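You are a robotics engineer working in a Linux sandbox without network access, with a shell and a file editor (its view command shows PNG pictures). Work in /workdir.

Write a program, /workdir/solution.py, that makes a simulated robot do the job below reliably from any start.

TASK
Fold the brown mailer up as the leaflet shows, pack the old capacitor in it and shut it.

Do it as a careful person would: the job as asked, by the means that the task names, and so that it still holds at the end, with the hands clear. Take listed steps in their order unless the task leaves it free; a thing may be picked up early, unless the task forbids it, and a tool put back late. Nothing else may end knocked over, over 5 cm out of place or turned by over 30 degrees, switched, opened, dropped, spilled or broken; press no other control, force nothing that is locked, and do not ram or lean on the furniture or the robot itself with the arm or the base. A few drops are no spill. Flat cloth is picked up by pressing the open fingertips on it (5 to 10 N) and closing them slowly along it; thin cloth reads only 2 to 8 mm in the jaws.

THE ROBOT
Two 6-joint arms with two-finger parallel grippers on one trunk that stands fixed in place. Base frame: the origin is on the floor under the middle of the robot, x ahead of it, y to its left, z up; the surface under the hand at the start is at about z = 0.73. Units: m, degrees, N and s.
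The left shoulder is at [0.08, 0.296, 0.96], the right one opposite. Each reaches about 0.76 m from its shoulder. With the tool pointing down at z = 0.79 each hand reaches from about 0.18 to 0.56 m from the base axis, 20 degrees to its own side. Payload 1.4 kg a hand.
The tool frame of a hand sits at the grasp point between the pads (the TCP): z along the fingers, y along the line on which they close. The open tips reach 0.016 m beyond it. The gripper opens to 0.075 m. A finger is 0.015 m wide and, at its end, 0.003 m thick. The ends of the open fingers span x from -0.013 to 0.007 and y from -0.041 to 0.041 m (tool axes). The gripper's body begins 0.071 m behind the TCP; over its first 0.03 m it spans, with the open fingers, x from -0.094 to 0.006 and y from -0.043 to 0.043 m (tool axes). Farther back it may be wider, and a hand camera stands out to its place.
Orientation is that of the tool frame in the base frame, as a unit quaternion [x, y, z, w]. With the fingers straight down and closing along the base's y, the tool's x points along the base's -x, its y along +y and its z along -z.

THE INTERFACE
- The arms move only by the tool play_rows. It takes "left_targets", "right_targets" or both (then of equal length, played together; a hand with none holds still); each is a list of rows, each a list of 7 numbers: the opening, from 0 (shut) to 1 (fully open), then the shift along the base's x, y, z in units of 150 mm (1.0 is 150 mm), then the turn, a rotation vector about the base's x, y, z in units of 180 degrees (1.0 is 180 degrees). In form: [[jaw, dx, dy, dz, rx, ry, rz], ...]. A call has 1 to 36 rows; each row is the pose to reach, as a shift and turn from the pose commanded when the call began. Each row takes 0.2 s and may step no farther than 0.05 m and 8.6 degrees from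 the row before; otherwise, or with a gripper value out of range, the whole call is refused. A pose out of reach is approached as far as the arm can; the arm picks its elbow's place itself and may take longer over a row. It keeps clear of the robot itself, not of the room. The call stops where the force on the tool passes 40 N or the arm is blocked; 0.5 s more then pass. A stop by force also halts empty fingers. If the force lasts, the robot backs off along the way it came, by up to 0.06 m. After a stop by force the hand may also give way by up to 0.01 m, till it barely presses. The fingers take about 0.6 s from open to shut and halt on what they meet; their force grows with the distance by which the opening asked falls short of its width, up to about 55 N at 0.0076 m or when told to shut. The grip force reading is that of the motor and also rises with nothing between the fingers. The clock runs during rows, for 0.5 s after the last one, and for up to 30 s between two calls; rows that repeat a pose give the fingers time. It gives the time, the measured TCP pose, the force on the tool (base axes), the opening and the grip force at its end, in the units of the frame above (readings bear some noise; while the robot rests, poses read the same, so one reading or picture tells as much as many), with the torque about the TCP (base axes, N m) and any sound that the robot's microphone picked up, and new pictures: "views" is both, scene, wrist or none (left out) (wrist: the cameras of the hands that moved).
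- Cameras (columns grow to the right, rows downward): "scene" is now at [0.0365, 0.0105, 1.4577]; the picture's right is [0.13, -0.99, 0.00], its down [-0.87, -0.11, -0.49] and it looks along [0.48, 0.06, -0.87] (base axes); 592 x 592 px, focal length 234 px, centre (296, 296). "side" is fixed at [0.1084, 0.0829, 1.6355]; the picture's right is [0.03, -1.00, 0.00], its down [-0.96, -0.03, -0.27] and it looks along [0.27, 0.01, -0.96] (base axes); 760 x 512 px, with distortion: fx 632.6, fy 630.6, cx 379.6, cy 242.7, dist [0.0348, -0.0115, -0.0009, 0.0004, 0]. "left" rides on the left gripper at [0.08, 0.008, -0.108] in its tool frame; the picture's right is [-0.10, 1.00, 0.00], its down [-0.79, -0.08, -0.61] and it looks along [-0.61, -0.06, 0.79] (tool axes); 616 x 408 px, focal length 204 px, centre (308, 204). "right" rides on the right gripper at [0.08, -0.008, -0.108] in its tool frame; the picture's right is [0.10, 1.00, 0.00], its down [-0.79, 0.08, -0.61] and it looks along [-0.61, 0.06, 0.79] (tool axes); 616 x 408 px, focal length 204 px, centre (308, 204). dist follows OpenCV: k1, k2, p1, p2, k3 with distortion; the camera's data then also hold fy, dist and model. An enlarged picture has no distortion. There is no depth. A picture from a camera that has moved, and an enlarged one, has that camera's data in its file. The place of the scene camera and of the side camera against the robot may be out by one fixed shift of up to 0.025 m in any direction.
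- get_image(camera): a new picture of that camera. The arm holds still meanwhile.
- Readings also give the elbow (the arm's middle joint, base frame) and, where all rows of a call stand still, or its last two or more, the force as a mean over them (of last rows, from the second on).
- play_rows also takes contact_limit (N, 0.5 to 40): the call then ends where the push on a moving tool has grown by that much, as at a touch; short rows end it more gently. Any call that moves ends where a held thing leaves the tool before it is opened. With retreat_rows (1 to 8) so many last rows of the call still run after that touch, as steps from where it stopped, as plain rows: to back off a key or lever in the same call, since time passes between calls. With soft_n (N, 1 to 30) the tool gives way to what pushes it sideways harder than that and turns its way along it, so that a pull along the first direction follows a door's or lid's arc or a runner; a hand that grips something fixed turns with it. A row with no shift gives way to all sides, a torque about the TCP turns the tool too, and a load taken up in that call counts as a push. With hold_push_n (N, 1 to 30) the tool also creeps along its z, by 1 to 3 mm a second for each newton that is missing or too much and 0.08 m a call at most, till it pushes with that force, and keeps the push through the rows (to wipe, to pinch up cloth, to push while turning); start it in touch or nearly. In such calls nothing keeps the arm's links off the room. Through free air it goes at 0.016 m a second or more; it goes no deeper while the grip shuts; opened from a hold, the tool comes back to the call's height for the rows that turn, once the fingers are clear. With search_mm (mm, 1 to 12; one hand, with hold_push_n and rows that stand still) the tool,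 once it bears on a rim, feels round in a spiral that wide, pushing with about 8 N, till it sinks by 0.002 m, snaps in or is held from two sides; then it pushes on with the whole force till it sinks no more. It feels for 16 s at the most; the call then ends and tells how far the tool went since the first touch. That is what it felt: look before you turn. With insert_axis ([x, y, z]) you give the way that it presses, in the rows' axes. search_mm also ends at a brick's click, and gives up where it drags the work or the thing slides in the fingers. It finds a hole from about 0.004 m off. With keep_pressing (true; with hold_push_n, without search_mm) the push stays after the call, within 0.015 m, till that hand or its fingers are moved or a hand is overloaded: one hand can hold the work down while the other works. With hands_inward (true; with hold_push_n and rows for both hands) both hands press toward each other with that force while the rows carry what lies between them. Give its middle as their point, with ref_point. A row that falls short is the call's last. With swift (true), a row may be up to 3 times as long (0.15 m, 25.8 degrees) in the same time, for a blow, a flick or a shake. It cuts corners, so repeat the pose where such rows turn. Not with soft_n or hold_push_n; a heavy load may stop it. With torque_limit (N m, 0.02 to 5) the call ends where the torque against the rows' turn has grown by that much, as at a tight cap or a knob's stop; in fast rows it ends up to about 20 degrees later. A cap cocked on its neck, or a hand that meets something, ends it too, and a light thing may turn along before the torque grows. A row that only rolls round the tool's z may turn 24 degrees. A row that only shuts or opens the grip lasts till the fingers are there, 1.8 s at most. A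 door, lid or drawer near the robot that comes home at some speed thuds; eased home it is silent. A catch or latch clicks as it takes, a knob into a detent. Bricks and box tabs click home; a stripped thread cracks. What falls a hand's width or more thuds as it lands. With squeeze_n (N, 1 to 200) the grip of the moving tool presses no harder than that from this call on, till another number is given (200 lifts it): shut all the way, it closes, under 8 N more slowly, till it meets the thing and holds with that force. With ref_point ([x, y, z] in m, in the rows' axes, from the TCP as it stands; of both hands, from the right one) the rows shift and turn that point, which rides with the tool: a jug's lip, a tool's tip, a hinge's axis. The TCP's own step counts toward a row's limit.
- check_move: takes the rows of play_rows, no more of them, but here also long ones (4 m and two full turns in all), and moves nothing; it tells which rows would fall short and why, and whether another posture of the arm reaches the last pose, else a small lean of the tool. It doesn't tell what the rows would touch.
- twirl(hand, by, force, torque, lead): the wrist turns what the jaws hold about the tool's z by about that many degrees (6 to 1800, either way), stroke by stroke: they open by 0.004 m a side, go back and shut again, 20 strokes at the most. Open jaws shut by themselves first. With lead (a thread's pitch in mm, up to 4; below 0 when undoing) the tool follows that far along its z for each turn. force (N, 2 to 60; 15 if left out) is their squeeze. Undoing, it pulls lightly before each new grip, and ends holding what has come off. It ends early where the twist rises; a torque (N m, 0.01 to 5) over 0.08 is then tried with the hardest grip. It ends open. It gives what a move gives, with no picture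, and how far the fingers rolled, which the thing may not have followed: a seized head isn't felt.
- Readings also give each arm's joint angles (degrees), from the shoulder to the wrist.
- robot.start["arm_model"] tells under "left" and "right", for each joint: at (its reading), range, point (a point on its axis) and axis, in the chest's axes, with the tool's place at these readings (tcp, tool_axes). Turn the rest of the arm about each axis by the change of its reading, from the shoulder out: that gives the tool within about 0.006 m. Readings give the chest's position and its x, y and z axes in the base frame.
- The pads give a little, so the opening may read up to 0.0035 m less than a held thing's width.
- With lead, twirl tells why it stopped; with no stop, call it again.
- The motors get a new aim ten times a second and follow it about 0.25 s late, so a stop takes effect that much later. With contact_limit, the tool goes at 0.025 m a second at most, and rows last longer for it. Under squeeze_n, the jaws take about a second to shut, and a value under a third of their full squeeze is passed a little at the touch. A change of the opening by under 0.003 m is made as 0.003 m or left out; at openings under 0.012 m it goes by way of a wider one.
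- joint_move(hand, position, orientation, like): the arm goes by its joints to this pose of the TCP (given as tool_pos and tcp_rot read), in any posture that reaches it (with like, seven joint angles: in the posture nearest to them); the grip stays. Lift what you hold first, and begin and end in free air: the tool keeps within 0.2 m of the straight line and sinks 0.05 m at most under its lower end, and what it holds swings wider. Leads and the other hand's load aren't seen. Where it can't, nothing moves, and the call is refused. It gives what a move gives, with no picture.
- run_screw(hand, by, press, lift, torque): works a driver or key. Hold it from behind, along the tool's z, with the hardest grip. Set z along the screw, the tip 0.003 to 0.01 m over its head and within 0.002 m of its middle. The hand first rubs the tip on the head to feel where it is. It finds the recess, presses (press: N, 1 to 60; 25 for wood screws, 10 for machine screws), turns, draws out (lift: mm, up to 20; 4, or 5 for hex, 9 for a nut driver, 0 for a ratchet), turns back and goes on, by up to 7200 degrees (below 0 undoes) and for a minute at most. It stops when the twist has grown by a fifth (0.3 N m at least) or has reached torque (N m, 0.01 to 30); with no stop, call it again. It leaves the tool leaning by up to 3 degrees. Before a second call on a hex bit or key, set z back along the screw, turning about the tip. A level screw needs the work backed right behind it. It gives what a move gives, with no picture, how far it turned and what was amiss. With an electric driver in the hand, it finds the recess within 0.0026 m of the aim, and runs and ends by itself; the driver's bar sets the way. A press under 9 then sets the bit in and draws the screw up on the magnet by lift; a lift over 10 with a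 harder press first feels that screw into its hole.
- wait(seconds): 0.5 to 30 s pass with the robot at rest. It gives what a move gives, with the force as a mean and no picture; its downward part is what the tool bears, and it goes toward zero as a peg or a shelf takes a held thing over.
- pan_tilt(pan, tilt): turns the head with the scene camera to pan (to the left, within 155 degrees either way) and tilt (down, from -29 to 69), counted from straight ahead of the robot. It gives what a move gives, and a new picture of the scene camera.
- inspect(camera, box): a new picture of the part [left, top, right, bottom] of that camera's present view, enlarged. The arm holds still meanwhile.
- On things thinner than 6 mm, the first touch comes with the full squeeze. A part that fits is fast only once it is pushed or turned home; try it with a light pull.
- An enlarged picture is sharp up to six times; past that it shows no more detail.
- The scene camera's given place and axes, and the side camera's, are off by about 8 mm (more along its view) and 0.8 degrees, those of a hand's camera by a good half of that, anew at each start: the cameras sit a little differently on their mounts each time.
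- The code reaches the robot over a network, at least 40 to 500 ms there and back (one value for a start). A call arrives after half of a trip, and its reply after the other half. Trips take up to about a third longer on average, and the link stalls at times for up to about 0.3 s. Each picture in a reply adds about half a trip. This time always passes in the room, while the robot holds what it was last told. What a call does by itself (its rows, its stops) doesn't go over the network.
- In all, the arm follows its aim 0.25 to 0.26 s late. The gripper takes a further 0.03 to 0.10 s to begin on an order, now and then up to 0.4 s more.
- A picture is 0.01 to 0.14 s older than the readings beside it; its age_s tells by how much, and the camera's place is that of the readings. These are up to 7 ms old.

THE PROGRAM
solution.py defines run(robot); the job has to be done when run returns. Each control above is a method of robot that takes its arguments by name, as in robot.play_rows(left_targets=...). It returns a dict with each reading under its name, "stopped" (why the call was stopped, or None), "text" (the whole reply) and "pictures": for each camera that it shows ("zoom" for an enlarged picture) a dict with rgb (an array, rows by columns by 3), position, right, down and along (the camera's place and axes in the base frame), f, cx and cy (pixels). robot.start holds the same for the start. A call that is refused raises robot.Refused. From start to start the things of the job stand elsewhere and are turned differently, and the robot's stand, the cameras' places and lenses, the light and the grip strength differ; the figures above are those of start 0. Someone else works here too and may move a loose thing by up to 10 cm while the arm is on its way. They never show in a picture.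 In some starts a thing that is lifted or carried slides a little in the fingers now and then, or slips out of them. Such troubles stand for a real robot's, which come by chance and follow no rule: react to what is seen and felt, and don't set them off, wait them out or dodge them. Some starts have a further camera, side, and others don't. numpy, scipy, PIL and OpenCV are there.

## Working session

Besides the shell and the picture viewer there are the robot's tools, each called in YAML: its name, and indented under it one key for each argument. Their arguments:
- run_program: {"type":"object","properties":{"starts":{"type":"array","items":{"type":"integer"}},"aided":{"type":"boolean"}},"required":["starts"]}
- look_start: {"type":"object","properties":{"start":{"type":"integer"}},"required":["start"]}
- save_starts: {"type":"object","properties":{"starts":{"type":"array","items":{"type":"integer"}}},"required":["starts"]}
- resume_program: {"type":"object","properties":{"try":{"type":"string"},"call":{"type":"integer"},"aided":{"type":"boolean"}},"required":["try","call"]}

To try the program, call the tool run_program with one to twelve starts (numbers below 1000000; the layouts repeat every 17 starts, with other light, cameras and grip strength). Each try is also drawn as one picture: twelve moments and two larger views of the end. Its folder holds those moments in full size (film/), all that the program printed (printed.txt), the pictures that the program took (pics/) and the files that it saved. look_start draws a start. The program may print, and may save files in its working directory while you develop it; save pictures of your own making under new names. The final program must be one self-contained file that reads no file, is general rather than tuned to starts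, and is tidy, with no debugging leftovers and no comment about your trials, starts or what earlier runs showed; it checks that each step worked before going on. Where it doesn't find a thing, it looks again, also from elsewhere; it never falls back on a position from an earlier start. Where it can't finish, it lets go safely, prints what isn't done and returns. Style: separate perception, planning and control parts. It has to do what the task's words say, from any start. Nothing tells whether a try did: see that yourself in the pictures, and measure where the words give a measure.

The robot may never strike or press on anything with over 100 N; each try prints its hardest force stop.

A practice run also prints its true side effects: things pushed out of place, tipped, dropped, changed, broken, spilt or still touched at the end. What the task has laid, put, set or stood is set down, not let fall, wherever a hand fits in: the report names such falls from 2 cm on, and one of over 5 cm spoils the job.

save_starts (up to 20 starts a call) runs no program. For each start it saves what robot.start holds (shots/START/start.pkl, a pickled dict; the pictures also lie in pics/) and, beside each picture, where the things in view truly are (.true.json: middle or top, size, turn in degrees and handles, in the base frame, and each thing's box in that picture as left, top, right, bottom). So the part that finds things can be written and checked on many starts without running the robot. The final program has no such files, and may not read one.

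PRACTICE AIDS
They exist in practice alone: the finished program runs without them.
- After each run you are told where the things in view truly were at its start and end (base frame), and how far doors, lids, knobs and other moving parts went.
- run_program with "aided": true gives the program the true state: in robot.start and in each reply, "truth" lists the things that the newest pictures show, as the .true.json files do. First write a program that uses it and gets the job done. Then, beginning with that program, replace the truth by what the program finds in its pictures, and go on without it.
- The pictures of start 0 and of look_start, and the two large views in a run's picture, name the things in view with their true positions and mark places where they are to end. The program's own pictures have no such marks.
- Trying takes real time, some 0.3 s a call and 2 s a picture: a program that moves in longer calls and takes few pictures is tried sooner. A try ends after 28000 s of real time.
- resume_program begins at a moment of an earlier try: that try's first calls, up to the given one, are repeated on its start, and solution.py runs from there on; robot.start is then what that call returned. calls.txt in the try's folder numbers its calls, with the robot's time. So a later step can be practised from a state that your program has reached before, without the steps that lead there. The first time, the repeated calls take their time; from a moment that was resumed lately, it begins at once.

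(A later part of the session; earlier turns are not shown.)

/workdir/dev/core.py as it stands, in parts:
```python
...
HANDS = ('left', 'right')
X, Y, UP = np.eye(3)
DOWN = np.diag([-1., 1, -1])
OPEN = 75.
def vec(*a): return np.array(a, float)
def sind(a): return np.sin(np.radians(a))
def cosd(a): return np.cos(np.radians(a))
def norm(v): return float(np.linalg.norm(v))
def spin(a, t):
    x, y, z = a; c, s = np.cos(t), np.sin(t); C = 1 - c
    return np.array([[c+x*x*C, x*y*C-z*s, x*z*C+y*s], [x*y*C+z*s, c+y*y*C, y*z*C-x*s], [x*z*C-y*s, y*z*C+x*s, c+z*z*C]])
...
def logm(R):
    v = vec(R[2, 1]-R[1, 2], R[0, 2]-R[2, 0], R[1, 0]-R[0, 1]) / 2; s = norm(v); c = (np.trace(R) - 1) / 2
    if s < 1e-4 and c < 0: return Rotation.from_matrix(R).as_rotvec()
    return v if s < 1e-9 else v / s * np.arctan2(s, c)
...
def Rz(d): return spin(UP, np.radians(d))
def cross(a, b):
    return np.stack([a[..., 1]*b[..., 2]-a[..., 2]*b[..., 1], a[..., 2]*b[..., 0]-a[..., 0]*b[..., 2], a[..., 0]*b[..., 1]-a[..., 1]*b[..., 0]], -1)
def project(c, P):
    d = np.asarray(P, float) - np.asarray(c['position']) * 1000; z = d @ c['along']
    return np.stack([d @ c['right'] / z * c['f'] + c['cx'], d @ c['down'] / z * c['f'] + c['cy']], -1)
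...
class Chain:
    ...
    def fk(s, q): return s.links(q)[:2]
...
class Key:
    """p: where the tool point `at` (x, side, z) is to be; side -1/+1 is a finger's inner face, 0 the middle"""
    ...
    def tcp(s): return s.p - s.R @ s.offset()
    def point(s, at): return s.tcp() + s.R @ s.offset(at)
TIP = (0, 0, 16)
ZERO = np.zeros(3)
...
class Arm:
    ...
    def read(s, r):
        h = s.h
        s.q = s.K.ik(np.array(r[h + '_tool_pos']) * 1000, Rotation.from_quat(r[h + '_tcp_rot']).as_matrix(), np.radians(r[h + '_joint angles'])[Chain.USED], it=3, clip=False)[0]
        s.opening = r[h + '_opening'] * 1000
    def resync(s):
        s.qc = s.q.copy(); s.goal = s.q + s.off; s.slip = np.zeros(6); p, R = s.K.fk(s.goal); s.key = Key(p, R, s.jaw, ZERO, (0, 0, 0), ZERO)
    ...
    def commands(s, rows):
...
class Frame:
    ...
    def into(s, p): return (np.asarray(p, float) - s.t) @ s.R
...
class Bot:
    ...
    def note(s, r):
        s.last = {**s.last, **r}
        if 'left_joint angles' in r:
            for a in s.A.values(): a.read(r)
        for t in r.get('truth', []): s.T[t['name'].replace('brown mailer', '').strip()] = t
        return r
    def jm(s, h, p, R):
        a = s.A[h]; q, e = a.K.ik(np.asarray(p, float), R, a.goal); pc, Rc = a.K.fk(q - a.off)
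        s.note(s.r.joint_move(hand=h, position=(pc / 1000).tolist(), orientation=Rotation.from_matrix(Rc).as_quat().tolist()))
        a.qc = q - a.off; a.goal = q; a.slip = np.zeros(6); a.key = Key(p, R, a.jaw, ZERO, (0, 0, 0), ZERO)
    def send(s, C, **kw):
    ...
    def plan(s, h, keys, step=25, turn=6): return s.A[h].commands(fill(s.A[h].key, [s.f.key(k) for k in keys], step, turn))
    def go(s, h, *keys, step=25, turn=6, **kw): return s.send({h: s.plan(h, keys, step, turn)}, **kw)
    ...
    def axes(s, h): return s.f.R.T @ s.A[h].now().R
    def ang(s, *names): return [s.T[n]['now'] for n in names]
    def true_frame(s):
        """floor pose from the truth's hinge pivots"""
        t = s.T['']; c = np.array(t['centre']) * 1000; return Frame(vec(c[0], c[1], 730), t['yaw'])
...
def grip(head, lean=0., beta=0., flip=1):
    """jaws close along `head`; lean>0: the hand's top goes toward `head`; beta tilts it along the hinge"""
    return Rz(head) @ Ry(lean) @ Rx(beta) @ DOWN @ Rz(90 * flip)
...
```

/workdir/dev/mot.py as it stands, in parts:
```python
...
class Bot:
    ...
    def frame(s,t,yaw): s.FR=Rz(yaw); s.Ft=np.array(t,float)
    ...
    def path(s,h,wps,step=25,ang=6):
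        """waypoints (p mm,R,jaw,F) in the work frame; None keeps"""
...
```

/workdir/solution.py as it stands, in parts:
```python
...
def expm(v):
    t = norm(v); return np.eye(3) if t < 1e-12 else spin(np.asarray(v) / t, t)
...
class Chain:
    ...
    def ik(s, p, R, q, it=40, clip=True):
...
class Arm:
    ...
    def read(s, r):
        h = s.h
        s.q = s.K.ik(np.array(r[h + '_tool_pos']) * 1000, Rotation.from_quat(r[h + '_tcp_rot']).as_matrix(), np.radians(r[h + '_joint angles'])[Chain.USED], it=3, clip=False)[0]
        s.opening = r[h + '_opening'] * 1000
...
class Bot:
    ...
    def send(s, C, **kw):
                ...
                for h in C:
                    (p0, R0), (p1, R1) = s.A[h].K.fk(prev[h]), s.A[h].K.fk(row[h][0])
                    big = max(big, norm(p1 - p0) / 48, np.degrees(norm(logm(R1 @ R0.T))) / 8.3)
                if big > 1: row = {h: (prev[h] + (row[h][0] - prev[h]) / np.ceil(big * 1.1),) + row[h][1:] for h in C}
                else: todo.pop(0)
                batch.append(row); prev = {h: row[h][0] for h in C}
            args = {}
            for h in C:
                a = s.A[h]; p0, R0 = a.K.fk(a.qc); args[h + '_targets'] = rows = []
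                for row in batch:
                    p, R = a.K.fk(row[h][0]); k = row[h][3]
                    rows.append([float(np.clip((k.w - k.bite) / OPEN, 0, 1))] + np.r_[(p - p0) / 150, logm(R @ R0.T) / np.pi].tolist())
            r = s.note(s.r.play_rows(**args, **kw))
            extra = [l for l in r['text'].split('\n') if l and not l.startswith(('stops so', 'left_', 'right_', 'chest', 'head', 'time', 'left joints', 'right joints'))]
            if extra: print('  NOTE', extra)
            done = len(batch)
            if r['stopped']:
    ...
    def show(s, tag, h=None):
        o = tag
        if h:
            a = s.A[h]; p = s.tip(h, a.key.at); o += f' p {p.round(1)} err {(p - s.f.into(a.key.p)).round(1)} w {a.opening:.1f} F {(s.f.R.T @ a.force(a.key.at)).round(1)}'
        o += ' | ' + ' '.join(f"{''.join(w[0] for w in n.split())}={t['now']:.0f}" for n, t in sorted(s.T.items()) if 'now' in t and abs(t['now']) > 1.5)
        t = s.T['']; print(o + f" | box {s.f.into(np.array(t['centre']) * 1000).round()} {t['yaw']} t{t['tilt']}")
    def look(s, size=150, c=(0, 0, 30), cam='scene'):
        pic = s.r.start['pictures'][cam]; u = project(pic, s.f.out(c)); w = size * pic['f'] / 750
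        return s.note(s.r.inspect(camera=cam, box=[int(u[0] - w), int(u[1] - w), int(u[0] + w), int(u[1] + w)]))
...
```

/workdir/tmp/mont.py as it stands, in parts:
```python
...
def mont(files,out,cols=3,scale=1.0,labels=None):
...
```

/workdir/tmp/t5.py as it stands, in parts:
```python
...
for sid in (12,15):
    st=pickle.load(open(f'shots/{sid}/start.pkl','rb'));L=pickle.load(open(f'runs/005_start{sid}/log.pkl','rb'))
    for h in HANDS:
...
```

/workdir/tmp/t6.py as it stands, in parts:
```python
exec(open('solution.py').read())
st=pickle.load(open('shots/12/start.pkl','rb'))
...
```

View /workdir/tmp/a.png

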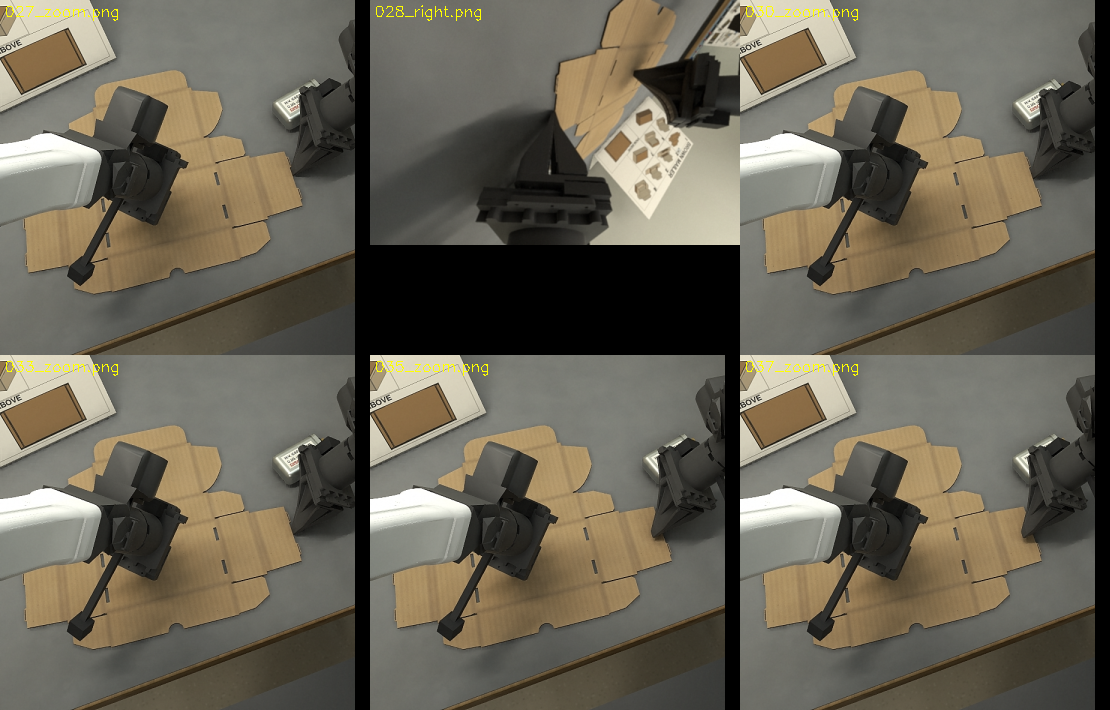

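```bash
cd /workdir && cat > dev/box.py <<'E'
TABLE = 730.
def mirrored(half): return half + [(-x, y) for x, y in half[::-1]]
def panel_table():
    """name -> (parent, point on the crease, direction from the crease into the panel, outline), all on the flat blank"""
    T = {'floor': (None, None, None, mirrored([(93.3, -54), (93.3, 54)])),
         'front': ('floor', (0, -54), (0, -1), mirrored([(0.1, -95), (5.5, -96.3), (9.3, -100), (10.6, -105.2), (90, -105.2), (90, -54)])),
         'back': ('floor', (0, 54), (0, 1), mirrored([(90, 54), (90, 105)])),
         'lid': ('back', (0, 105), (0, 1), mirrored([(82.5, 105), (82.5, 209.8)])),
         'tuck': ('lid', (0, 209.8), (0, 1), mirrored([(78, 209.8), (78, 233), (76.3, 241.4), (71.6, 248.6), (64.4, 253.3), (56, 255)]))}
    ear = [(90, 57.5), (136, 57.5), (140, 62), (140, 88), (115.5, 102.3), (90, 103.5)]
    for s in (1, -1):
        for name, parent, x, pts in (
                ('front ear', 'front', 90, [(x, -y) for x, y in ear[::-1]]), ('back ear', 'back', 90, ear),
                ('outer', 'floor', 93.3, [(93.3, -55.5), (144.3, -55.5), (144.3, 55.5), (93.3, 55.5)]),
                ('top', ('outer', s), 144.3, [(144.3, -52), (151.2, -52), (151.2, 52), (144.3, 52)]),
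                ('inner', ('top', s), 151.2, [(151.2, -52), (201, -49), (201, -38), (204, -37), (204, -20), (201, -19), (201, 19), (204, 20), (204, 37), (201, 38), (201, 49), (151.2, 52)]),
                ('wing', 'lid', 81.7, [(81.7, 108), (92, 110), (103, 119.5), (115, 135), (124.5, 152), (124.5, 188), (81.7, 203)])):
            T[name, s] = (parent, (s * x, 0), (s, 0), [(s * a, b) for a, b in pts][::s])
    return T
PANELS = panel_table()
CREASES = [n for n in PANELS if n != 'floor']
def placements(angles):
    """name -> (R, t) that takes a flat-blank point (z = 0 at mid-thickness) into the box frame"""
    out = {}
    for name, (parent, at, way, _) in PANELS.items():
        if parent is None: out[name] = (np.eye(3), vec(0, 0, 1.5)); continue
        R, t = out[parent]; c = vec(*at, 0); Q = spin(vec(way[1], -way[0], 0), np.radians(angles.get(name, 0)))
        out[name] = (R @ Q, t + R @ (c - Q @ c))
    return out
def panel_cloud(outline, step=7):
    P = np.array(outline, float); pts = []
    for a, b in zip(P, np.roll(P, -1, 0)):
        n = int(np.ceil(norm(b - a) / step)); pts += [a + (b - a) * k / n for k in range(n)]
    lo, hi = P.min(0), P.max(0)
    pts += [(x, y) for x in np.arange(lo[0] + 6, hi[0], 12) for y in np.arange(lo[1] + 6, hi[1], 12) if cv2.pointPolygonTest(P.astype('f4'), (x, y), False) > 0]
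    return np.c_[np.array(pts), np.zeros(len(pts))]
CLOUDS = {n: panel_cloud(v[3]) for n, v in PANELS.items()}
def box_cloud(angles, names=None):
    return np.vstack([CLOUDS[n] @ R.T + t for n, (R, t) in placements(angles).items() if names is None or n in names])
def hand_gap(P, w, tip=-100.):
    """rough distance from points in the tool frame to the hand; fingers count only behind z = -tip"""
    x, y, z = P[..., 0], abs(P[..., 1]), P[..., 2]; u = 16 - z
    thick = np.minimum(3 + np.maximum(0.13 * u, 3.5 + 0.43 * (u - 27)), 25)
    side = np.maximum(7 + 0.8 * u, 48 + 1.84 * (u - 51))
    finger = np.max([x - 6, (-x - side) * np.where(u > 51, .48, .78), -x - 94, w / 2 - y, y - w / 2 - thick, -u, u - 87, tip - u], 0)
    body = np.max([x - 6, -x - 94, y - 47, z + 71, -z - 103], 0)
    motor = np.maximum(np.hypot(x + 44, y) - 36, np.maximum(z + 100, -z - 200))
    stalk = np.max([x - 90, -x, y - 14, z + 103, -z - 130], 0)
    camera = np.sqrt((x - 86) ** 2 + y ** 2 + (z + 116) ** 2) - 26
    return np.min([finger, body, motor, stalk, camera], 0)
def hand_balls():
    """(x, y, z, radius) that cover the hand behind the fingers"""
    B = [(x, y, -86, 17) for x in (-80, -44, -8) for y in (-33, 0, 33)] + [(-44, 0, z, 36) for z in (-125, -165)] + [(x, 0, -116, 14) for x in (15, 40, 60)] + [(86, 0, -116, 24)]
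    return np.array(B + [(-8, 0, -15, 14), (-20, 0, -42, 26), (-65, 0, -62, 22)], float)
BALLS = hand_balls()
class Reach:
    """closed-form kinematics for many poses at once"""
    def __init__(s, K):
        P, q = K.pt, K.at; s.base = P[0].copy(); s.base[2] = P[1][2]; s.lim = np.degrees(K.lim)
        s.r0 = np.hypot(*(P[1] - P[0])[:2]); s.l1 = norm(P[2] - P[1]); s.l2 = norm(P[3] - P[2])
        W = P[4] + K.ax[4] * ((P[5] - P[4]) @ K.ax[4]); s.l3 = norm(W - P[3]); s.w = (W - K.tcp) @ K.R
        d = P[3] - P[2]; s.bend = q[1] + q[2] - np.arctan2(d[:2] @ [np.cos(q[0]), np.sin(q[0])], d[2])
    def solve(s, p, R):
        W = p + R @ s.w; d = W - s.base; q1 = np.arctan2(d[:, 1], d[:, 0]); o = 0 * q1
        r = np.stack([np.cos(q1), np.sin(q1), o], 1); t = np.stack([-np.sin(q1), np.cos(q1), o], 1); z = R[:, :, 2]
        phi = np.arctan2((z * r).sum(1), z[:, 2]) % (2 * np.pi); q5 = np.arccos(np.clip((z * t).sum(1), -1, 1))
        e = r * np.sin(phi)[:, None] + UP * np.cos(phi)[:, None]; x0 = r * np.cos(phi)[:, None] - UP * np.sin(phi)[:, None]
        q6 = np.arctan2((R[:, :, 0] * cross(z, x0)).sum(1), (R[:, :, 0] * x0).sum(1))
        J4 = W - s.l3 * e; a = ((J4 - s.base) * r).sum(1) - s.r0; b = J4[:, 2] - s.base[2]; D = np.hypot(a, b)
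        g = np.arccos(np.clip((D ** 2 - s.l1 ** 2 - s.l2 ** 2) / (2 * s.l1 * s.l2), -1, 1))
        q2 = np.arctan2(a, b) - np.arctan2(s.l2 * np.sin(g), s.l1 + s.l2 * np.cos(g)); q3 = g + s.bend
        q = np.degrees(np.stack([q1, q2, q3, phi - q2 - q3, q5, q6], 1))
        margin = np.minimum(np.minimum(q - s.lim[:, 0], s.lim[:, 1] - q).min(1), (s.l1 + s.l2 - 12 - D) / 3)
        margin = np.minimum(margin, 68 - abs(q[:, 4] - 90))
        E = s.base + r * (s.r0 + s.l1 * np.sin(q2))[:, None] + UP * (s.l1 * np.cos(q2))[:, None]
        n = r * -np.cos(phi)[:, None] + UP * np.sin(phi)[:, None]
        arm = np.stack([E + (J4 - E) * k for k in (0, .25, .5, .75, 1)] + [W + 45 * n], 1)
        hand = p[:, None] + BALLS[:, :3] @ R.transpose(0, 2, 1)
        return q, margin, np.concatenate([hand, arm], 1)
RADII = np.r_[BALLS[:, 3], 50, 45, 45, 42, 42, 38]
def poses(keys, frame):
    return frame.out(np.array([k.tcp() for k in keys])), frame.R @ np.array([k.R for k in keys])
def room_gap(C):
    """clearance of the arm's balls from the table and from the robot's own platform"""
    n = len(BALLS) - 3; table = (C[:, :n, 2] - RADII[:n]).min(1) - TABLE
    d = np.maximum(np.stack([C[..., 0] - 150, C[..., 2] - 895], -1), 0)
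    return table, (np.linalg.norm(d, axis=-1) - RADII).min(1)
def arms_gap(A, B):
    return (np.linalg.norm(A[:, :, None] - B[:, None], axis=-1) - RADII[:, None] - RADII).min((1, 2))
E
cat > tmp/p1.py <<'E'
for f in ('core','box','crease'): exec(open(f'dev/{f}.py').read())
st=pickle.load(open('shots/12/start.pkl','rb')); RC={h:Reach(Chain(st,h)) for h in HANDS}
K=Chain(st,'right'); q=np.radians([20,30,70,50,60,-70]); p,R=K.fk(q); print(RC['right'].solve(p[None],R[None])[:2])
def crease_keys(hinge,head,beta,flip,top=48):
    n=Rz(head)@X; R=lambda l:grip(head,l,beta,flip); at=(0,np.sign(R(0)[:,1]@n),16); e=np.array(hinge,float)
    return [Key(e+22*n+70*UP,R(0),75,at=at),Key(e+22*n,R(-4),75,at=at),Key(e+22*n,R(top/2),65,at=at),Key(e+22*n,R(top),55,at=at),Key(e+40*n,R(top+10),20,at=at)]
def best(fr,hinges,head,top=48):
    out=[]
    for h in HANDS:
        for hinge in hinges:
            for beta in range(-40,41,10):
                for flip in (1,-1):
                    p,R=poses(crease_keys(hinge,head,beta,flip,top),fr); q,m,C=RC[h].solve(p,R); t,pl=room_gap(C[:4])
                    out.append((min(m.min(),t.min()*1.5,(pl.min()-30)/2,15)-abs(beta)/20,h[0],beta,flip,hinge[:2],round(m.min()),round(t.min()),round(pl.min())))
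    return max(out)
S=[(.35,.159,-133),(.527,.273,144),(.372,.198,178),(.392,.292,-158),(.404,.347,-131),(.504,.256,-103),(.433,.17,-62),(.364,.199,-79),(.457,.095,-52),(.425,.099,-16),(.465,.164,-117),(.443,.049,-59),(.408,-.046,-96),(.447,.237,-133),(.375,.158,-68),(.375,.099,-66),(.494,.059,62)]
if __name__=='__main__':
  for i,(x,y,yaw) in enumerate(S):
    fr=Frame([x*1000,y*1000,730],yaw)
    f=lambda b:f'{b[0]:.0f} {b[1]} b{b[2]} {b[5:]}'
    print(i,'psi',(yaw+270)%360-180,'front',f(best(fr,[(-40,-54,0),(40,-54,0)],90)),'| tuck',f(best(fr,[(0,210,0)],-90)),'| R',f(best(fr,[(148,0,0)],180)),'| L',f(best(fr,[(-148,0,0)],0)))
E
python3 tmp/p1.py
```

```text
(array([[ 20.002,  29.997,  69.993,  50.015,  60.002, -70.   ]]), array([16.29]))
0 psi -43 front 7 r b40 (15, 19, 47) | tuck 13 r b-40 (20, 19, 113) | R -8 l b20 (-7, 25, 31) | L 14 l b10 (15, 47, 137)
1 psi -126 front 14 l b20 (22, 45, 173) | tuck 8 l b-20 (9, 45, 115) | R -7 l b40 (-2, -3, 81) | L -17 l b-40 (-15, -3, 120)
2 psi -92 front 11 l b10 (11, 47, 129) | tuck 14 l b-10 (20, 47, 82) | R -14 l b-40 (8, -3, 6) | L 9 l b10 (9, 37, 143)
3 psi -68 front 11 l b20 (12, 45, 110) | tuck 14 l b-20 (23, 45, 151) | R -6 l b-10 (-3, 47, 19) | L 13 l b20 (14, 25, 131)
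4 psi -41 front 8 l b40 (10, 19, 50) | tuck 12 l b-40 (14, 19, 149) | R 2 l b-10 (2, 47, 36) | L 14 l b20 (15, 45, 144)
5 psi -13 front -43 r b30 (-41, 11, 75) | tuck -54 l b0 (-54, 47, 152) | R 13 l b-40 (17, 19, 146) | L 14 l b20 (16, 45, 203)
6 psi 28 front 3 l b-40 (5, 19, 122) | tuck -0 l b30 (1, 11, 168) | R 12 l b-40 (14, 19, 119) | L 11 l b30 (13, 41, 56)
7 psi 11 front -3 l b-30 (-2, 11, 67) | tuck 1 l b30 (2, 11, 171) | R 15 l b0 (15, 47, 114) | L 12 l b0 (12, 47, 73)
8 psi 38 front 6 l b-30 (7, 41, 113) | tuck 5 l b40 (7, 19, 183) | R 13 r b-40 (18, 19, 141) | L 10 r b40 (12, 19, 62)
9 psi 74 front 14 l b-30 (17, 41, 134) | tuck 13 l b40 (19, 19, 122) | R -8 r b-40 (-6, 19, 124) | L 2 r b40 (4, 19, 43)
10 psi -27 front 1 r b40 (3, 19, 121) | tuck -29 r b-40 (-27, 19, 110) | R 13 l b-40 (15, 19, 81) | L 14 l b20 (17, 45, 189)
11 psi 31 front 6 l b-30 (8, 41, 112) | tuck 1 l b40 (3, 19, 178) | R 12 r b-40 (14, 19, 137) | L 10 r b40 (19, 19, 54)
12 psi -6 front -7 r b30 (-5, 11, 104) | tuck -15 r b-40 (-13, -3, 145) | R 8 r b-30 (10, 41, 77) | L 7 r b40 (9, 19, 90)
13 psi -43 front 2 r b40 (4, 19, 83) | tuck -10 r b-40 (-8, 19, 97) | R 11 l b-20 (12, 45, 65) | L 14 l b30 (21, 41, 157)
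14 psi 22 front 4 l b-40 (6, 19, 51) | tuck 10 l b30 (11, 11, 160) | R 14 l b-20 (17, 45, 112) | L 3 l b10 (4, 47, 37)
15 psi 24 front 9 l b-30 (10, 41, 60) | tuck 13 l b40 (16, 19, 152) | R 9 l b-40 (11, 19, 72) | L -8 l b20 (-2, 45, 17)
16 psi 152 front 13 r b-40 (23, 19, 121) | tuck 7 r b40 (10, 19, 47) | R 14 l b30 (16, 41, 181) | L 14 l b-30 (18, 41, 117)
```

```bash
cd /workdir
cat > tmp/t7.py <<'E'
import sys,pickle,numpy as np,cv2; sys.path.insert(0,'tmp'); from mont import mont
for f in ('core',): exec(open(f'dev/{f}.py').read())
ims=[]
xs=np.arange(950,100,-3.); ys=np.arange(800,-650,-3.)
G=np.stack(np.meshgrid(xs,ys,indexing='ij'),-1); G=np.concatenate([G,np.full(G.shape[:2]+(1,),730.)],-1)
for i in range(17):
    c=pickle.load(open(f'shots/{i}/start.pkl','rb'))['pictures']['scene']; uv=project(c,G).astype('f4')
    im=cv2.remap(c['rgb'][...,::-1].copy(),uv[...,0],uv[...,1],cv2.INTER_LINEAR)
    for y in (-300,0,300): cv2.drawMarker(im,(int((800-y)/3),int((950-400)/3)),(0,0,255),cv2.MARKER_CROSS,8)
    ims.append(im)
mont(ims,'tmp/a.png',4,0.9)
E
rm -f tmp/a.png; python3 tmp/t7.py; ls -la tmp/a.png
```

```text
-rw-r--r-- 1 agent agent 2556248 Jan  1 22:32 tmp/a.png
```

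View /workdir/tmp/a.png

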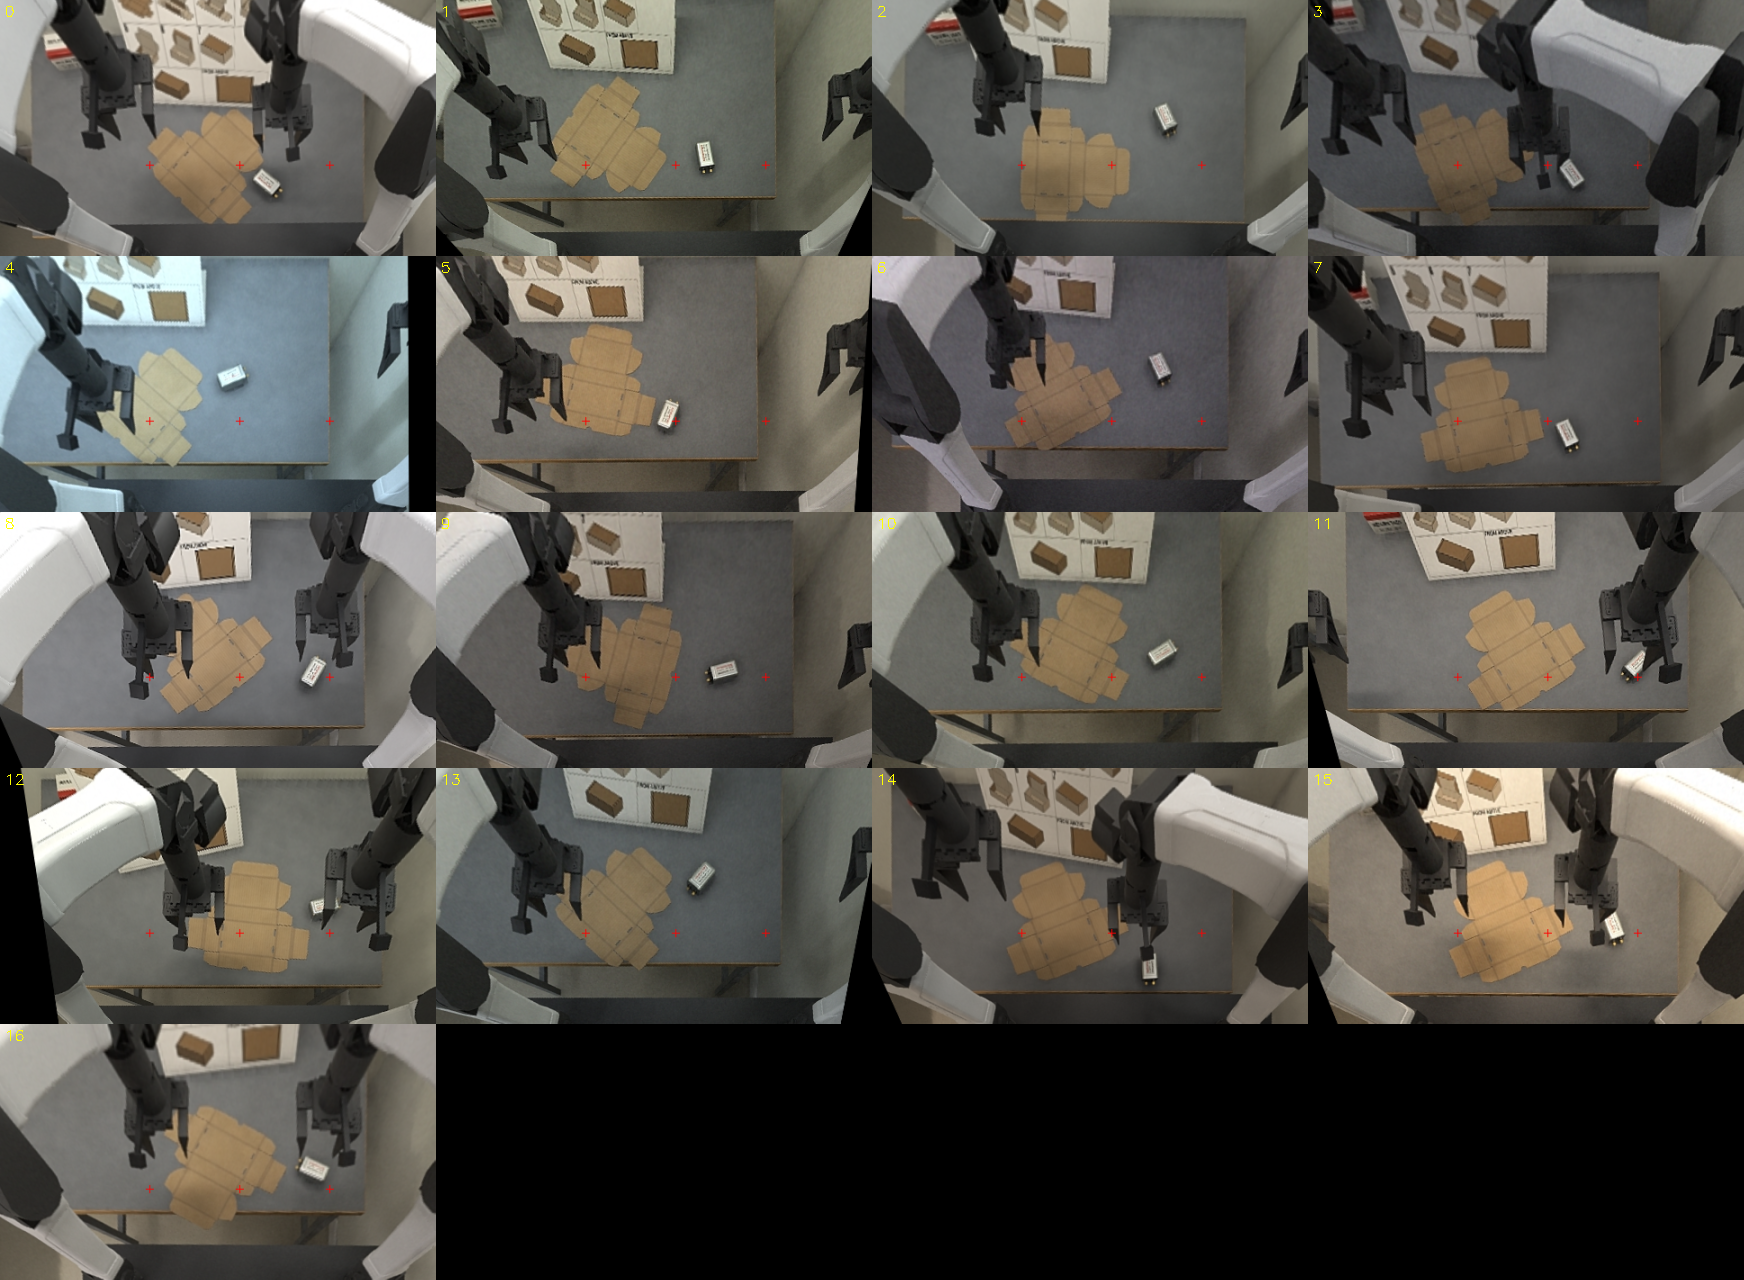

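```bash
cd /workdir && cat > dev/plan.py <<'E'
def loaded(reach, keys, frame):
    """joint margin and arm balls for keys, with the command's lead under the key's force"""
    p, R = poses(keys, frame); q, m, C = reach.solve(p, R)
    F = np.array([ZERO if k.F is None else k.F for k in keys]) @ frame.R.T
    if F.any():
        tip = frame.out(np.array([k.p for k in keys])); a = np.radians(q[:, 0]); phi = np.radians(q[:, 1:4].sum(1))
        r = np.stack([np.cos(a), np.sin(a), 0 * a], 1); t = cross(UP, r); W = p + R @ reach.w
        e = r * np.sin(phi)[:, None] + UP * np.cos(phi)[:, None]
        q4 = q[:, 3] + (cross(tip - W + reach.l3 * e, F) * t).sum(1) * 0.0064
        m = np.minimum(m, 88 - abs(q4))
    return q, m, C
def rate(B, h, keys, frame, cloud=None, tip=-100, other=None, verbose=False):
    """least margin along the keys (degrees, or mm scaled alike)"""
    q, m, C = loaded(B.A[h].reach, keys, frame); table, body = room_gap(C)
    S = dict(joint=m.min(), table=table.min(), body=(body.min() - 30) / 2)
    if min(S.values()) > -5 or verbose:
        if cloud is not None: S['box'] = min(hand_gap((cloud - k.tcp()) @ k.R, k.w, tip).min() for k in keys) * 1.5
        if other is not None: S['other'] = (arms_gap(C, other).min() - 20) / 2
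        if len(B.things): S['things'] = (np.linalg.norm(C[:, :, None] - B.things[:, :3], axis=-1) - RADII[:, None] - B.things[:, 3]).min() / 2
    if verbose: print('   rate', h, {k: round(float(v)) for k, v in S.items()})
    return min(S.values())
REST = {h: Key(vec(300, s * 300, 960), DOWN, OPEN, ZERO, (0, 0, 0), ZERO) for h, s in (('left', 1), ('right', -1))}
def glide(B, h, key, w=None):
    """by the joints to a key given in the base frame"""
    a = B.A[h]; q1 = np.radians(a.reach.solve(key.tcp()[None], key.R[None])[0][0]); q0 = a.goal; p0, R0 = a.K.fk(q0)
    n = int(max(2, np.degrees(abs(q1 - q0)).max() / 6, norm(key.tcp() - p0) / 35, np.degrees(norm(logm(key.R @ R0.T))) / 6.5)) + 1; rows = []
    for t in np.arange(1, n + 1) / n:
        p, R = a.K.fk(q0 + (q1 - q0) * t); k = Key(p, R, key.w, ZERO, (0, 0, 0), ZERO); rows.append(Key(k.point(key.at), R, key.w, ZERO, key.at, ZERO))
    rows[-1] = Key(key.p, key.R, key.w, ZERO, key.at, ZERO)
    return rows
def travel(B, h, key): B.send({h: B.A[h].commands(glide(B, h, B.f.key(key)))})
def home(B, *hands):
    B.send({h: B.A[h].commands(glide(B, h, REST[h])) for h in hands or HANDS})
    for h in hands or HANDS: B.jm(h, REST[h].p, REST[h].R)
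NAMES = {'front': 'front wall', 'back': 'back wall', 'lid': 'lid', 'tuck': 'tuck flap'}
for s_, n_ in ((1, 'right'), (-1, 'left')):
    for a_, b_ in (('front ear', 'front ear'), ('back ear', 'back ear'), ('outer', 'outer wall'), ('top', 'wall top'), ('inner', 'inner wall'), ('wing', 'lid wing')): NAMES[a_, s_] = f'{n_} {b_}'
def sense(B):
    """box frame and angles from the truth"""
    B.note(B.r.wait(seconds=0.5)); T = {t['name'].replace('brown mailer', '').strip(): t for t in B.last['truth']}
    if len(T) < 17:
        B.note(B.r.get_image(camera='scene')); T = {t['name'].replace('brown mailer', '').strip(): t for t in B.last['truth']}
    P = [(0, 0)]; Q = [T['']['centre'][:2]]
    for n, p in (('front wall', (0, -54)), ('back wall', (0, 54)), ('right outer wall', (93.3, 0)), ('left outer wall', (-93.3, 0))):
        if n in T: P.append(p); Q.append(T[n]['pivot'][:2])
    P = np.array(P, float); Q = np.array(Q) * 1000; p, q = P - P.mean(0), Q - Q.mean(0)
    yaw = np.degrees(np.arctan2((p[:, 0] * q[:, 1] - p[:, 1] * q[:, 0]).sum(), (p * q).sum()))
    B.f = Frame(vec(*(Q.mean(0) - Rz(yaw)[:2, :2] @ P.mean(0)), TABLE), yaw)
    B.angles = {k: B.T[n]['now'] if n in B.T else 0. for k, n in NAMES.items()}
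def setup(robot, resumed=False):
    st = pickle.load(open('/workdir/shots/12/start.pkl', 'rb')) if 'arm_model' not in robot.start else robot.start
    for k in ('arm_model', 'pictures'):
        if not robot.start.get(k): robot.start[k] = st[k]
    B = Bot(robot); B.A['left'].off = np.radians([-0.07, 0.64, -0.34, 0.25, 0.56, -0.46]); B.A['right'].off = np.radians([-0.33, -1.03, 2.23, -3.0, -0.2, 3.0])
    for a in B.A.values(): a.resync(); a.reach = Reach(a.K)
    B.things = np.zeros((0, 4))
    for h in HANDS: B.jm(h, REST[h].p, REST[h].R)
    sense(B); return B
E
cat > dev/crease.py <<'E'
def jaw_for(theta, lean, d, L):
    """opening at which the outer finger holds the flap at theta"""
    a = theta - lean
    if a <= 90: return L * cosd(a) + 1.5 * sind(a) + d * cosd(lean)
    return d * cosd(lean) + (d * sind(lean) + 1.5) * cosd(a) / sind(a) + 1.5 / sind(a)
class Flap:
    def __init__(s, creases, spots, head, L, press, squeeze): s.creases = creases; s.spots = [vec(*p, 0) for p in spots]; s.head = head; s.n = Rz(head) @ X; s.L = L; s.P = press; s.C = squeeze
    def angle(s, B): return sum(B.angles[c] for c in s.creases)
FRONT = Flap(['front'], [(-45, -54), (45, -54)], 90, 51.2, 27, 14)
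TUCK = Flap(['tuck'], [(0, 209.8)], -90, 45.2, 27, 14)
INNER = {s: Flap([('top', s), ('inner', s)], [(s * 148, 0)], 90 + 90 * s, 53, 20, 9) for s in (1, -1)}
class Stroke:
    """one stroke of the jaws on a flap: the inner finger pins the blank, the outer one raises the flap"""
    def __init__(s, flap, e, beta, flip, th0, th1):
        s.flap = flap; s.e = e; s.beta = beta; s.flip = flip; s.th0 = th0; s.th1 = th1; L = flap.L
        R = s.R(0); s.at = (0 if beta == 0 else 6 if R[2, 0] < 0 else -7, np.sign(R[:, 1] @ flap.n), 16)
        s.d = min(OPEN - L * cosd(th0) - (5.5 if th0 < 10 else 8), 45); s.p = e + s.d * flap.n + 3 * UP
        s.top = 48 if th0 < 50 else 35
        if th0 < 50:
            for l in range(0, 49, 2):
                if s.carried(l) >= th1: s.top = l; break
    def R(s, lean): return grip(s.flap.head, lean, s.beta, s.flip)
    def carried(s, lean): return lean + np.degrees(np.arcsin(min(1, sind(s.th0) + s.d * sind(lean) / s.flap.L)))
    def key(s, lean, theta=None, bite=0, w=None, up=0, F=1): return Key(s.p + up * UP, s.R(lean), w or min(OPEN, jaw_for(theta, lean, s.d, s.flap.L)), -F * s.flap.P * UP, s.at, bite=bite)
    def outline(s): return [s.key(0, w=OPEN, up=80, F=0), s.key(-2, w=OPEN), s.key(s.top / 2, s.carried(s.top / 2)), s.key(s.top, s.carried(s.top))]
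    def say(s, B, h, t):
        y = B.axes(h)[:, 1] * s.at[1]; p = B.tip(h, s.at)
        print(f'  {t}: w {B.A[h].opening:.1f} lean {-np.degrees(np.arcsin(y[2])):.1f} d {(p - s.e - B.f.into(B.true_frame().t)) @ s.flap.n:.1f} z {p[2]:.1f}', B.ang(*[NAMES[c] for c in s.flap.creases]))
    def play(s, B, h, pinch=False):
        first = s.th0 < 10; l0 = -2 if first else 0; high = s.flap.L * sind(s.th0) + 20
        travel(B, h, s.key(l0, w=OPEN, up=80, F=0))
        B.go(h, s.key(l0, w=OPEN, up=high, F=0), s.key(l0, w=OPEN, up=5, F=0), s.key(l0, w=OPEN, up=0, F=.1), s.key(l0, w=OPEN), step=10)
        if s.th0 < 50:
            seq = [s.key(l, s.carried(l), 14) for l in np.linspace(0, s.top, int(s.top / 4) + 1)]
            B.go(h, *[seq[0]] * 4, squeeze_n=s.flap.C); s.say(B, h, 'shut')
            B.go(h, *seq); s.say(B, h, f'top {s.carried(s.top):.0f}')
            t = s.carried(s.top)
        else:
            t = min(s.th1, 140); B.go(h, *[s.key(l, s.th0 + (t - s.th0) * l / s.top) for l in np.linspace(0, s.top, 10)], squeeze_n=30); s.say(B, h, f'top {t:.0f}')
        if pinch: return
        if s.th1 > t + 10 and not first:
            B.go(h, s.key(s.top, s.th1, 2), s.key(s.top, s.th1, 2), step=2, squeeze_n=30); s.say(B, h, f'to {s.th1} w {B.A[h].key.w:.1f}')
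        back = seq[::-1][:int(len(seq) * .6)] if first else [s.key(s.top * .4, w=OPEN)]
        B.go(h, *back, s.key(s.top * .3, w=OPEN), step=3, turn=4)
        B.go(h, s.key(0, w=OPEN, F=0), s.key(0, w=OPEN, up=80, F=0))
def best_stroke(B, flap, th1, frame=None, hands=HANDS, angles=None):
    angles = angles or B.angles; th0 = sum(angles[c] for c in flap.creases); out = []
    up = [n for n, (R, t) in placements(angles).items() if R[2, 2] < .99 and n not in flap.creases and PANELS[n][0] not in flap.creases]
    cloud = box_cloud(angles, up) if up else None
    for h in hands:
        for e in flap.spots:
            for beta in range(-40, 41, 10):
                for flip in (1, -1):
                    k = Stroke(flap, e, beta, flip, th0, th1)
                    out.append((min(rate(B, h, k.outline(), frame or B.f, cloud), 12) - abs(beta) / 15, h, k))
    return max(out, key=lambda o: o[0])
def stroke(B, flap, th1, **kw):
    sc, h, k = best_stroke(B, flap, th1); print('stroke', flap.creases, f'{k.th0:.0f}->{th1}', h, k.e, k.beta, k.flip, f'score {sc:.0f}')
    k.play(B, h, **kw); return h, k
def pinch_key(flap, e, beta, flip, z, w, lean=0): return Key(e + z * UP, grip(flap.head, lean, beta, flip), w, ZERO, TIP)
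def between(a, b, turn, t):
    """frames from a to b; the yaw changes by turn"""
    return Frame(a.t + (b.t - a.t) * t, a.yaw + turn * t)
def carry_keys(key, a, b, turn):
    n = int(max(abs(turn) / 5, norm(b.t - a.t) / 20)) + 1
    return [between(a, b, turn, t).key(key) for t in np.arange(n + 1) / n]
def wrap(a): return (a + 180) % 360 - 180
def carry(B, goal, flap=FRONT):
    turn = wrap(goal.yaw - B.f.yaw); out = []
    for h in HANDS:
        for e in flap.spots:
            for beta in range(-40, 41, 10):
                for flip in (1, -1):
                    keys = [B.f.key(pinch_key(flap, e, beta, flip, 100, 40))] + carry_keys(pinch_key(flap, e, beta, flip, 20, 3), B.f, goal, turn) + [goal.key(pinch_key(flap, e, beta, flip, 100, 40))]
                    out.append((min(rate(B, h, keys, Frame()), 12) - abs(beta) / 15, h, e, beta, flip))
    sc, h, e, beta, flip = max(out, key=lambda o: o[0]); print('carry', h, e, beta, flip, f'score {sc:.0f}')
    K = lambda z, w: pinch_key(flap, e, beta, flip, z, w)
    travel(B, h, K(100, 40)); B.go(h, K(20, 40), step=15); B.go(h, K(20, 0), K(20, 0), squeeze_n=25)
    B.send({h: B.A[h].commands(carry_keys(K(21, 0), B.f, goal, turn))}); B.f = goal
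    B.go(h, K(20, 30), K(20, 30), K(100, 30)); return h
E
cat > tmp/p2.py <<'E'
import sys
for f in ('core','box','plan','crease'): exec(open(f'dev/{f}.py').read())
st=pickle.load(open('shots/12/start.pkl','rb'))
class B: pass
B.A={h:Arm(st,h) for h in HANDS}; B.things=np.zeros((0,4))
for a in B.A.values(): a.reach=Reach(a.K)
flat={c:0 for c in CREASES}
if __name__=='__main__':
  for x in (380,440):
    print('x',x,' front/tuck/R/L   (front wall up for the last three)')
    for y in (-50,30,110,190):
        o=f'y {y:4d} '
        for psi in (-90,-60,-40,0,40,60,90):
            fr=Frame([x,y,730],psi-90); up={**flat,'front':94}
            r=[best_stroke(B,FRONT,70,fr,angles=flat)]+[best_stroke(B,f,70,fr,angles=up) for f in (TUCK,INNER[1],INNER[-1])]
            o+=f'| {psi}: '+' '.join(f'{max(s,-9):.0f}{h[0]}' for s,h,k in r)+' '
        print(o)
E
time python3 tmp/p2.py
```

```text
x 380  front/tuck/R/L   (front wall up for the last three)
y  -50 | -90: 12r 12r -9r 5r | -60: 12r 12r 7r 2l | -40: 12r 11r -0r 11l | 0: 9r -9r 12r 6l | 40: 11l 10l 11r 1r | 60: 10l 11l 11r -1l | 90: 10r 11l -3r -9r 
y   30 | -90: 10l 11r -9l -1r | -60: 10r 11r 4r 11l | -40: 11r 10r -1l 11l | 0: 9r -9l 11r 11l | 40: 12l 11l 11r -5l | 60: 12l 11l 5r 0l | 90: 12l 12l 4l -9l 
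y  110 | -90: 11l 10l -9l -1l | -60: 9r 11r 3r 11l | -40: 9r 9r 5l 12l | 0: 8l -9l 11l 12l | 40: 12l 11l 11r -1l | 60: 12l 12l -3r 1l | 90: 12l 12l 8l -9l 
y  190 | -90: 12l 11l -9l 4l | -60: 10l 10l -2l 11l | -40: 6l 9r 5l 12l | 0: 4l -9l 12l 12l | 40: 11l 11l 10l 5l | 60: 12l 12l 2l 1l | 90: 12l 12l 8l -9l 
x 440  front/tuck/R/L   (front wall up for the last three)
y  -50 | -90: 11r 11r 9r -9r | -60: 12r 11r 11l -4l | -40: 11r 9r -2l 3l | 0: 3r -9r 11r -2l | 40: 11l 9l 11r 11r | 60: 11l 10l -3r 11r | 90: 10r 11l -9r 8r 
y   30 | -90: 10l 11r 8r -9l | -60: 11r 11r 11l -3l | -40: 11r 9r 11l 11l | 0: 0l -9l 5r 11l | 40: 11l 9l 6r 4r | 60: 11l 11l -3r 11r | 90: 11l 11l -9l 9l 
y  110 | -90: 11l 9r 6r -9l | -60: 10r 10r 11l -1l | -40: 10r 4r 12l 11l | 0: 1l -9l 5l 11l | 40: 11l 9l -3r -0l | 60: 12l 11l -9r 0r | 90: 12l 12l -9l 9l 
y  190 | -90: 12l 11l 1l -9l | -60: 10l 9r 11l 1l | -40: 9r -7r 12l 11l | 0: -6l -9l 11l 12l | 40: 11l 9l -3l 11l | 60: 12l 11l -9r 0l | 90: 12l 12l -9l 8l 
real	0m7.297s
user	0m7.101s
sys	0m0.130s
```

```bash
cd /workdir && cat > dev/e1.py <<'E'
def run(robot):
    B=setup(robot)
    for t in (70,130,162):
        h,k=stroke(B,FRONT,t); sense(B); B.show('rest')
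    home(B,h)
    h=carry(B,Frame([420,30,730],-130)); home(B,h); sense(B); B.show('carried')
    for t in (75,105):
        h,k=stroke(B,TUCK,t); sense(B); B.show('rest')
    home(B,h)
    for s in (1,-1):
        h,k=stroke(B,INNER[s],75); home(B,h); sense(B); B.show('rest')
    B.look(300)
E
cat > tmp/dry.py <<'E'
# dry run of solution.py against a perfect fake robot (reach check only)
import sys,pickle,json,io,contextlib,numpy as np
exec(open('solution.py').read())
sid=int(sys.argv[1]) if len(sys.argv)>1 else 12
st=pickle.load(open(f'shots/{sid}/start.pkl','rb')); st['truth']=sum([json.load(open(f))['things'] for f in __import__('glob').glob(f'shots/{sid}/pics/*.true.json')],[])
class Fake:
    start=st
    class Refused(Exception): pass
    def __init__(s):
        s.K={h:Chain(st,h) for h in HANDS}; s.q={h:np.radians(st[h+'_joint angles'])[Chain.USED] for h in HANDS}; s.n=0; s.rows=0
    def rep(s):
        r=dict(st); r['text']=''; r['stopped']=None; s.n+=1
        for h in HANDS:
            p,R=s.K[h].fk(s.q[h]); r[h+'_tool_pos']=p/1000; r[h+'_tcp_rot']=Rotation.from_matrix(R).as_quat(); r[h+'_joint angles']=np.insert(np.degrees(s.q[h]),2,0)
        return r
    def joint_move(s,hand,position,orientation,**k):
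        s.q[hand]=s.K[hand].ik(np.array(position)*1000,Rotation.from_quat(orientation).as_matrix(),s.q[hand])[0]; return s.rep()
    def play_rows(s,**k):
        for h in HANDS:
            p0,R0=s.K[h].fk(s.q[h]); prev=np.zeros(7)
            for row in k.get(h+'_targets',[]):
                row=np.array(row); s.rows+=1
                assert np.linalg.norm(row[1:4]-prev[1:4])*.15<.05,('step',h,s.n)
                assert np.degrees(np.linalg.norm(logm(expm(row[4:]*np.pi)@expm(prev[4:]*np.pi).T)))<8.6,('turn',h,s.n); prev=row
                s.q[h],e=s.K[h].ik(p0+row[1:4]*150,expm(row[4:]*np.pi)@R0,s.q[h])
                if e>1: print('LIMIT',h,s.n,np.degrees(s.q[h]).round(),file=sys.stderr)
        return s.rep()
    def __getattr__(s,n): return lambda **k:s.rep()
_sense=sense
def sense(B):
    if not hasattr(B,'angles'):
        _sense(B)
        if 'DRY' in globals(): B.f=DRY[0]; B.angles.update(DRY[1])
F=Fake(); buf=io.StringIO()
try:
    with contextlib.redirect_stdout(buf): run(F)
finally: print('\n'.join(l for l in buf.getvalue().split('\n') if 'score' in l or 'rate' in l))
print('dry ok',F.n,'calls',F.rows,'rows')
E
cat > mk.sh <<'E'
#!/bin/bash
cd /workdir; for f in "$@"; do cat dev/$f.py; done > solution.py
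E
./mk.sh core box plan crease e1 && python3 tmp/dry.py
```

```text
stroke ['front'] 0->70 right [ 45. -54.   0.] 40 -1 score 9
stroke ['front'] 0->130 right [ 45. -54.   0.] 40 -1 score 9
stroke ['front'] 0->162 right [ 45. -54.   0.] 40 -1 score 9
carry left [-45. -54.   0.] 0 1 score 12Traceback (most recent call last):
  File "/workdir/tmp/dry.py", line 36, in <module>
    with contextlib.redirect_stdout(buf): run(F)
                                          ~~~^^^
  File "<string>", line 422, in run
  File "<string>", line 414, in carry
  File "<string>", line 309, in travel
  File "<string>", line 105, in commands
Failed: left hand cannot reach [359.   5. 830.] e=0 [ 49.  44.  75.  61.  89. 314.]
```

```bash
cd /workdir && python3 - <<'E'
import re
s=open('dev/box.py').read()
s=s.replace("d = P[3] - P[2]; s.bend = q[1] + q[2] - np.arctan2(d[:2] @ [np.cos(q[0]), np.sin(q[0])], d[2])","d = P[3] - P[2]; s.bend = q[1] + q[2] - np.arctan2(np.hypot(d[0], d[1]), d[2]); s.side = np.sign(K.ax[0][2])")
s=s.replace("q = np.degrees(np.stack([q1, q2, q3, phi - q2 - q3, q5, q6], 1))","q = np.degrees(np.stack([s.side * q1, q2, q3, phi - q2 - q3, np.pi / 2 + s.side * (q5 - np.pi / 2), s.side * q6], 1))")
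open('dev/box.py','w').write(s)
s=open('dev/plan.py').read()
s=s.replace("a = np.radians(q[:, 0]);","a = np.radians(q[:, 0]) * reach.side;")
open('dev/plan.py','w').write(s)
for f in ('core','box'): exec(open(f'dev/{f}.py').read())
for i in (0,1,12):
  st=pickle.load(open(f'shots/{i}/start.pkl','rb'))
  for h in HANDS:
    K=Chain(st,h); q=np.radians([20,30,70,50,60,-70]); p,R=K.fk(q); print(h,Reach(K).solve(p[None],R[None])[0])
E
./mk.sh core box plan crease e1 && python3 tmp/dry.py
```

```text
left [[ 19.997  29.981  70.02   49.999  60.004 -70.001]]
right [[ 20.     30.014  69.964  50.011  59.997 -70.   ]]
left [[ 20.001  29.988  70.008  50.003  60.004 -69.999]]
right [[ 19.996  30.011  69.988  49.999  59.992 -69.999]]
left [[ 19.998  30.011  69.989  50.005  60.005 -70.004]]
right [[ 20.002  29.997  69.993  50.015  60.002 -70.   ]]
stroke ['front'] 0->70 right [ 45. -54.   0.] 40 -1 score 9
stroke ['front'] 0->130 right [ 45. -54.   0.] 40 -1 score 9
stroke ['front'] 0->162 right [ 45. -54.   0.] 40 -1 score 9
carry left [-45. -54.   0.] 0 1 score 12Traceback (most recent call last):
  File "/workdir/tmp/dry.py", line 36, in <module>
    with contextlib.redirect_stdout(buf): run(F)
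                                          ~~~^^^
  File "<string>", line 422, in run
  File "<string>", line 415, in carry
  File "<string>", line 103, in commands
ValueError: matmul: Input operand 1 does not have enough dimensions (has 0, gufunc core with signature (n?,k),(k,m?)->(n?,m?) requires 1)
```

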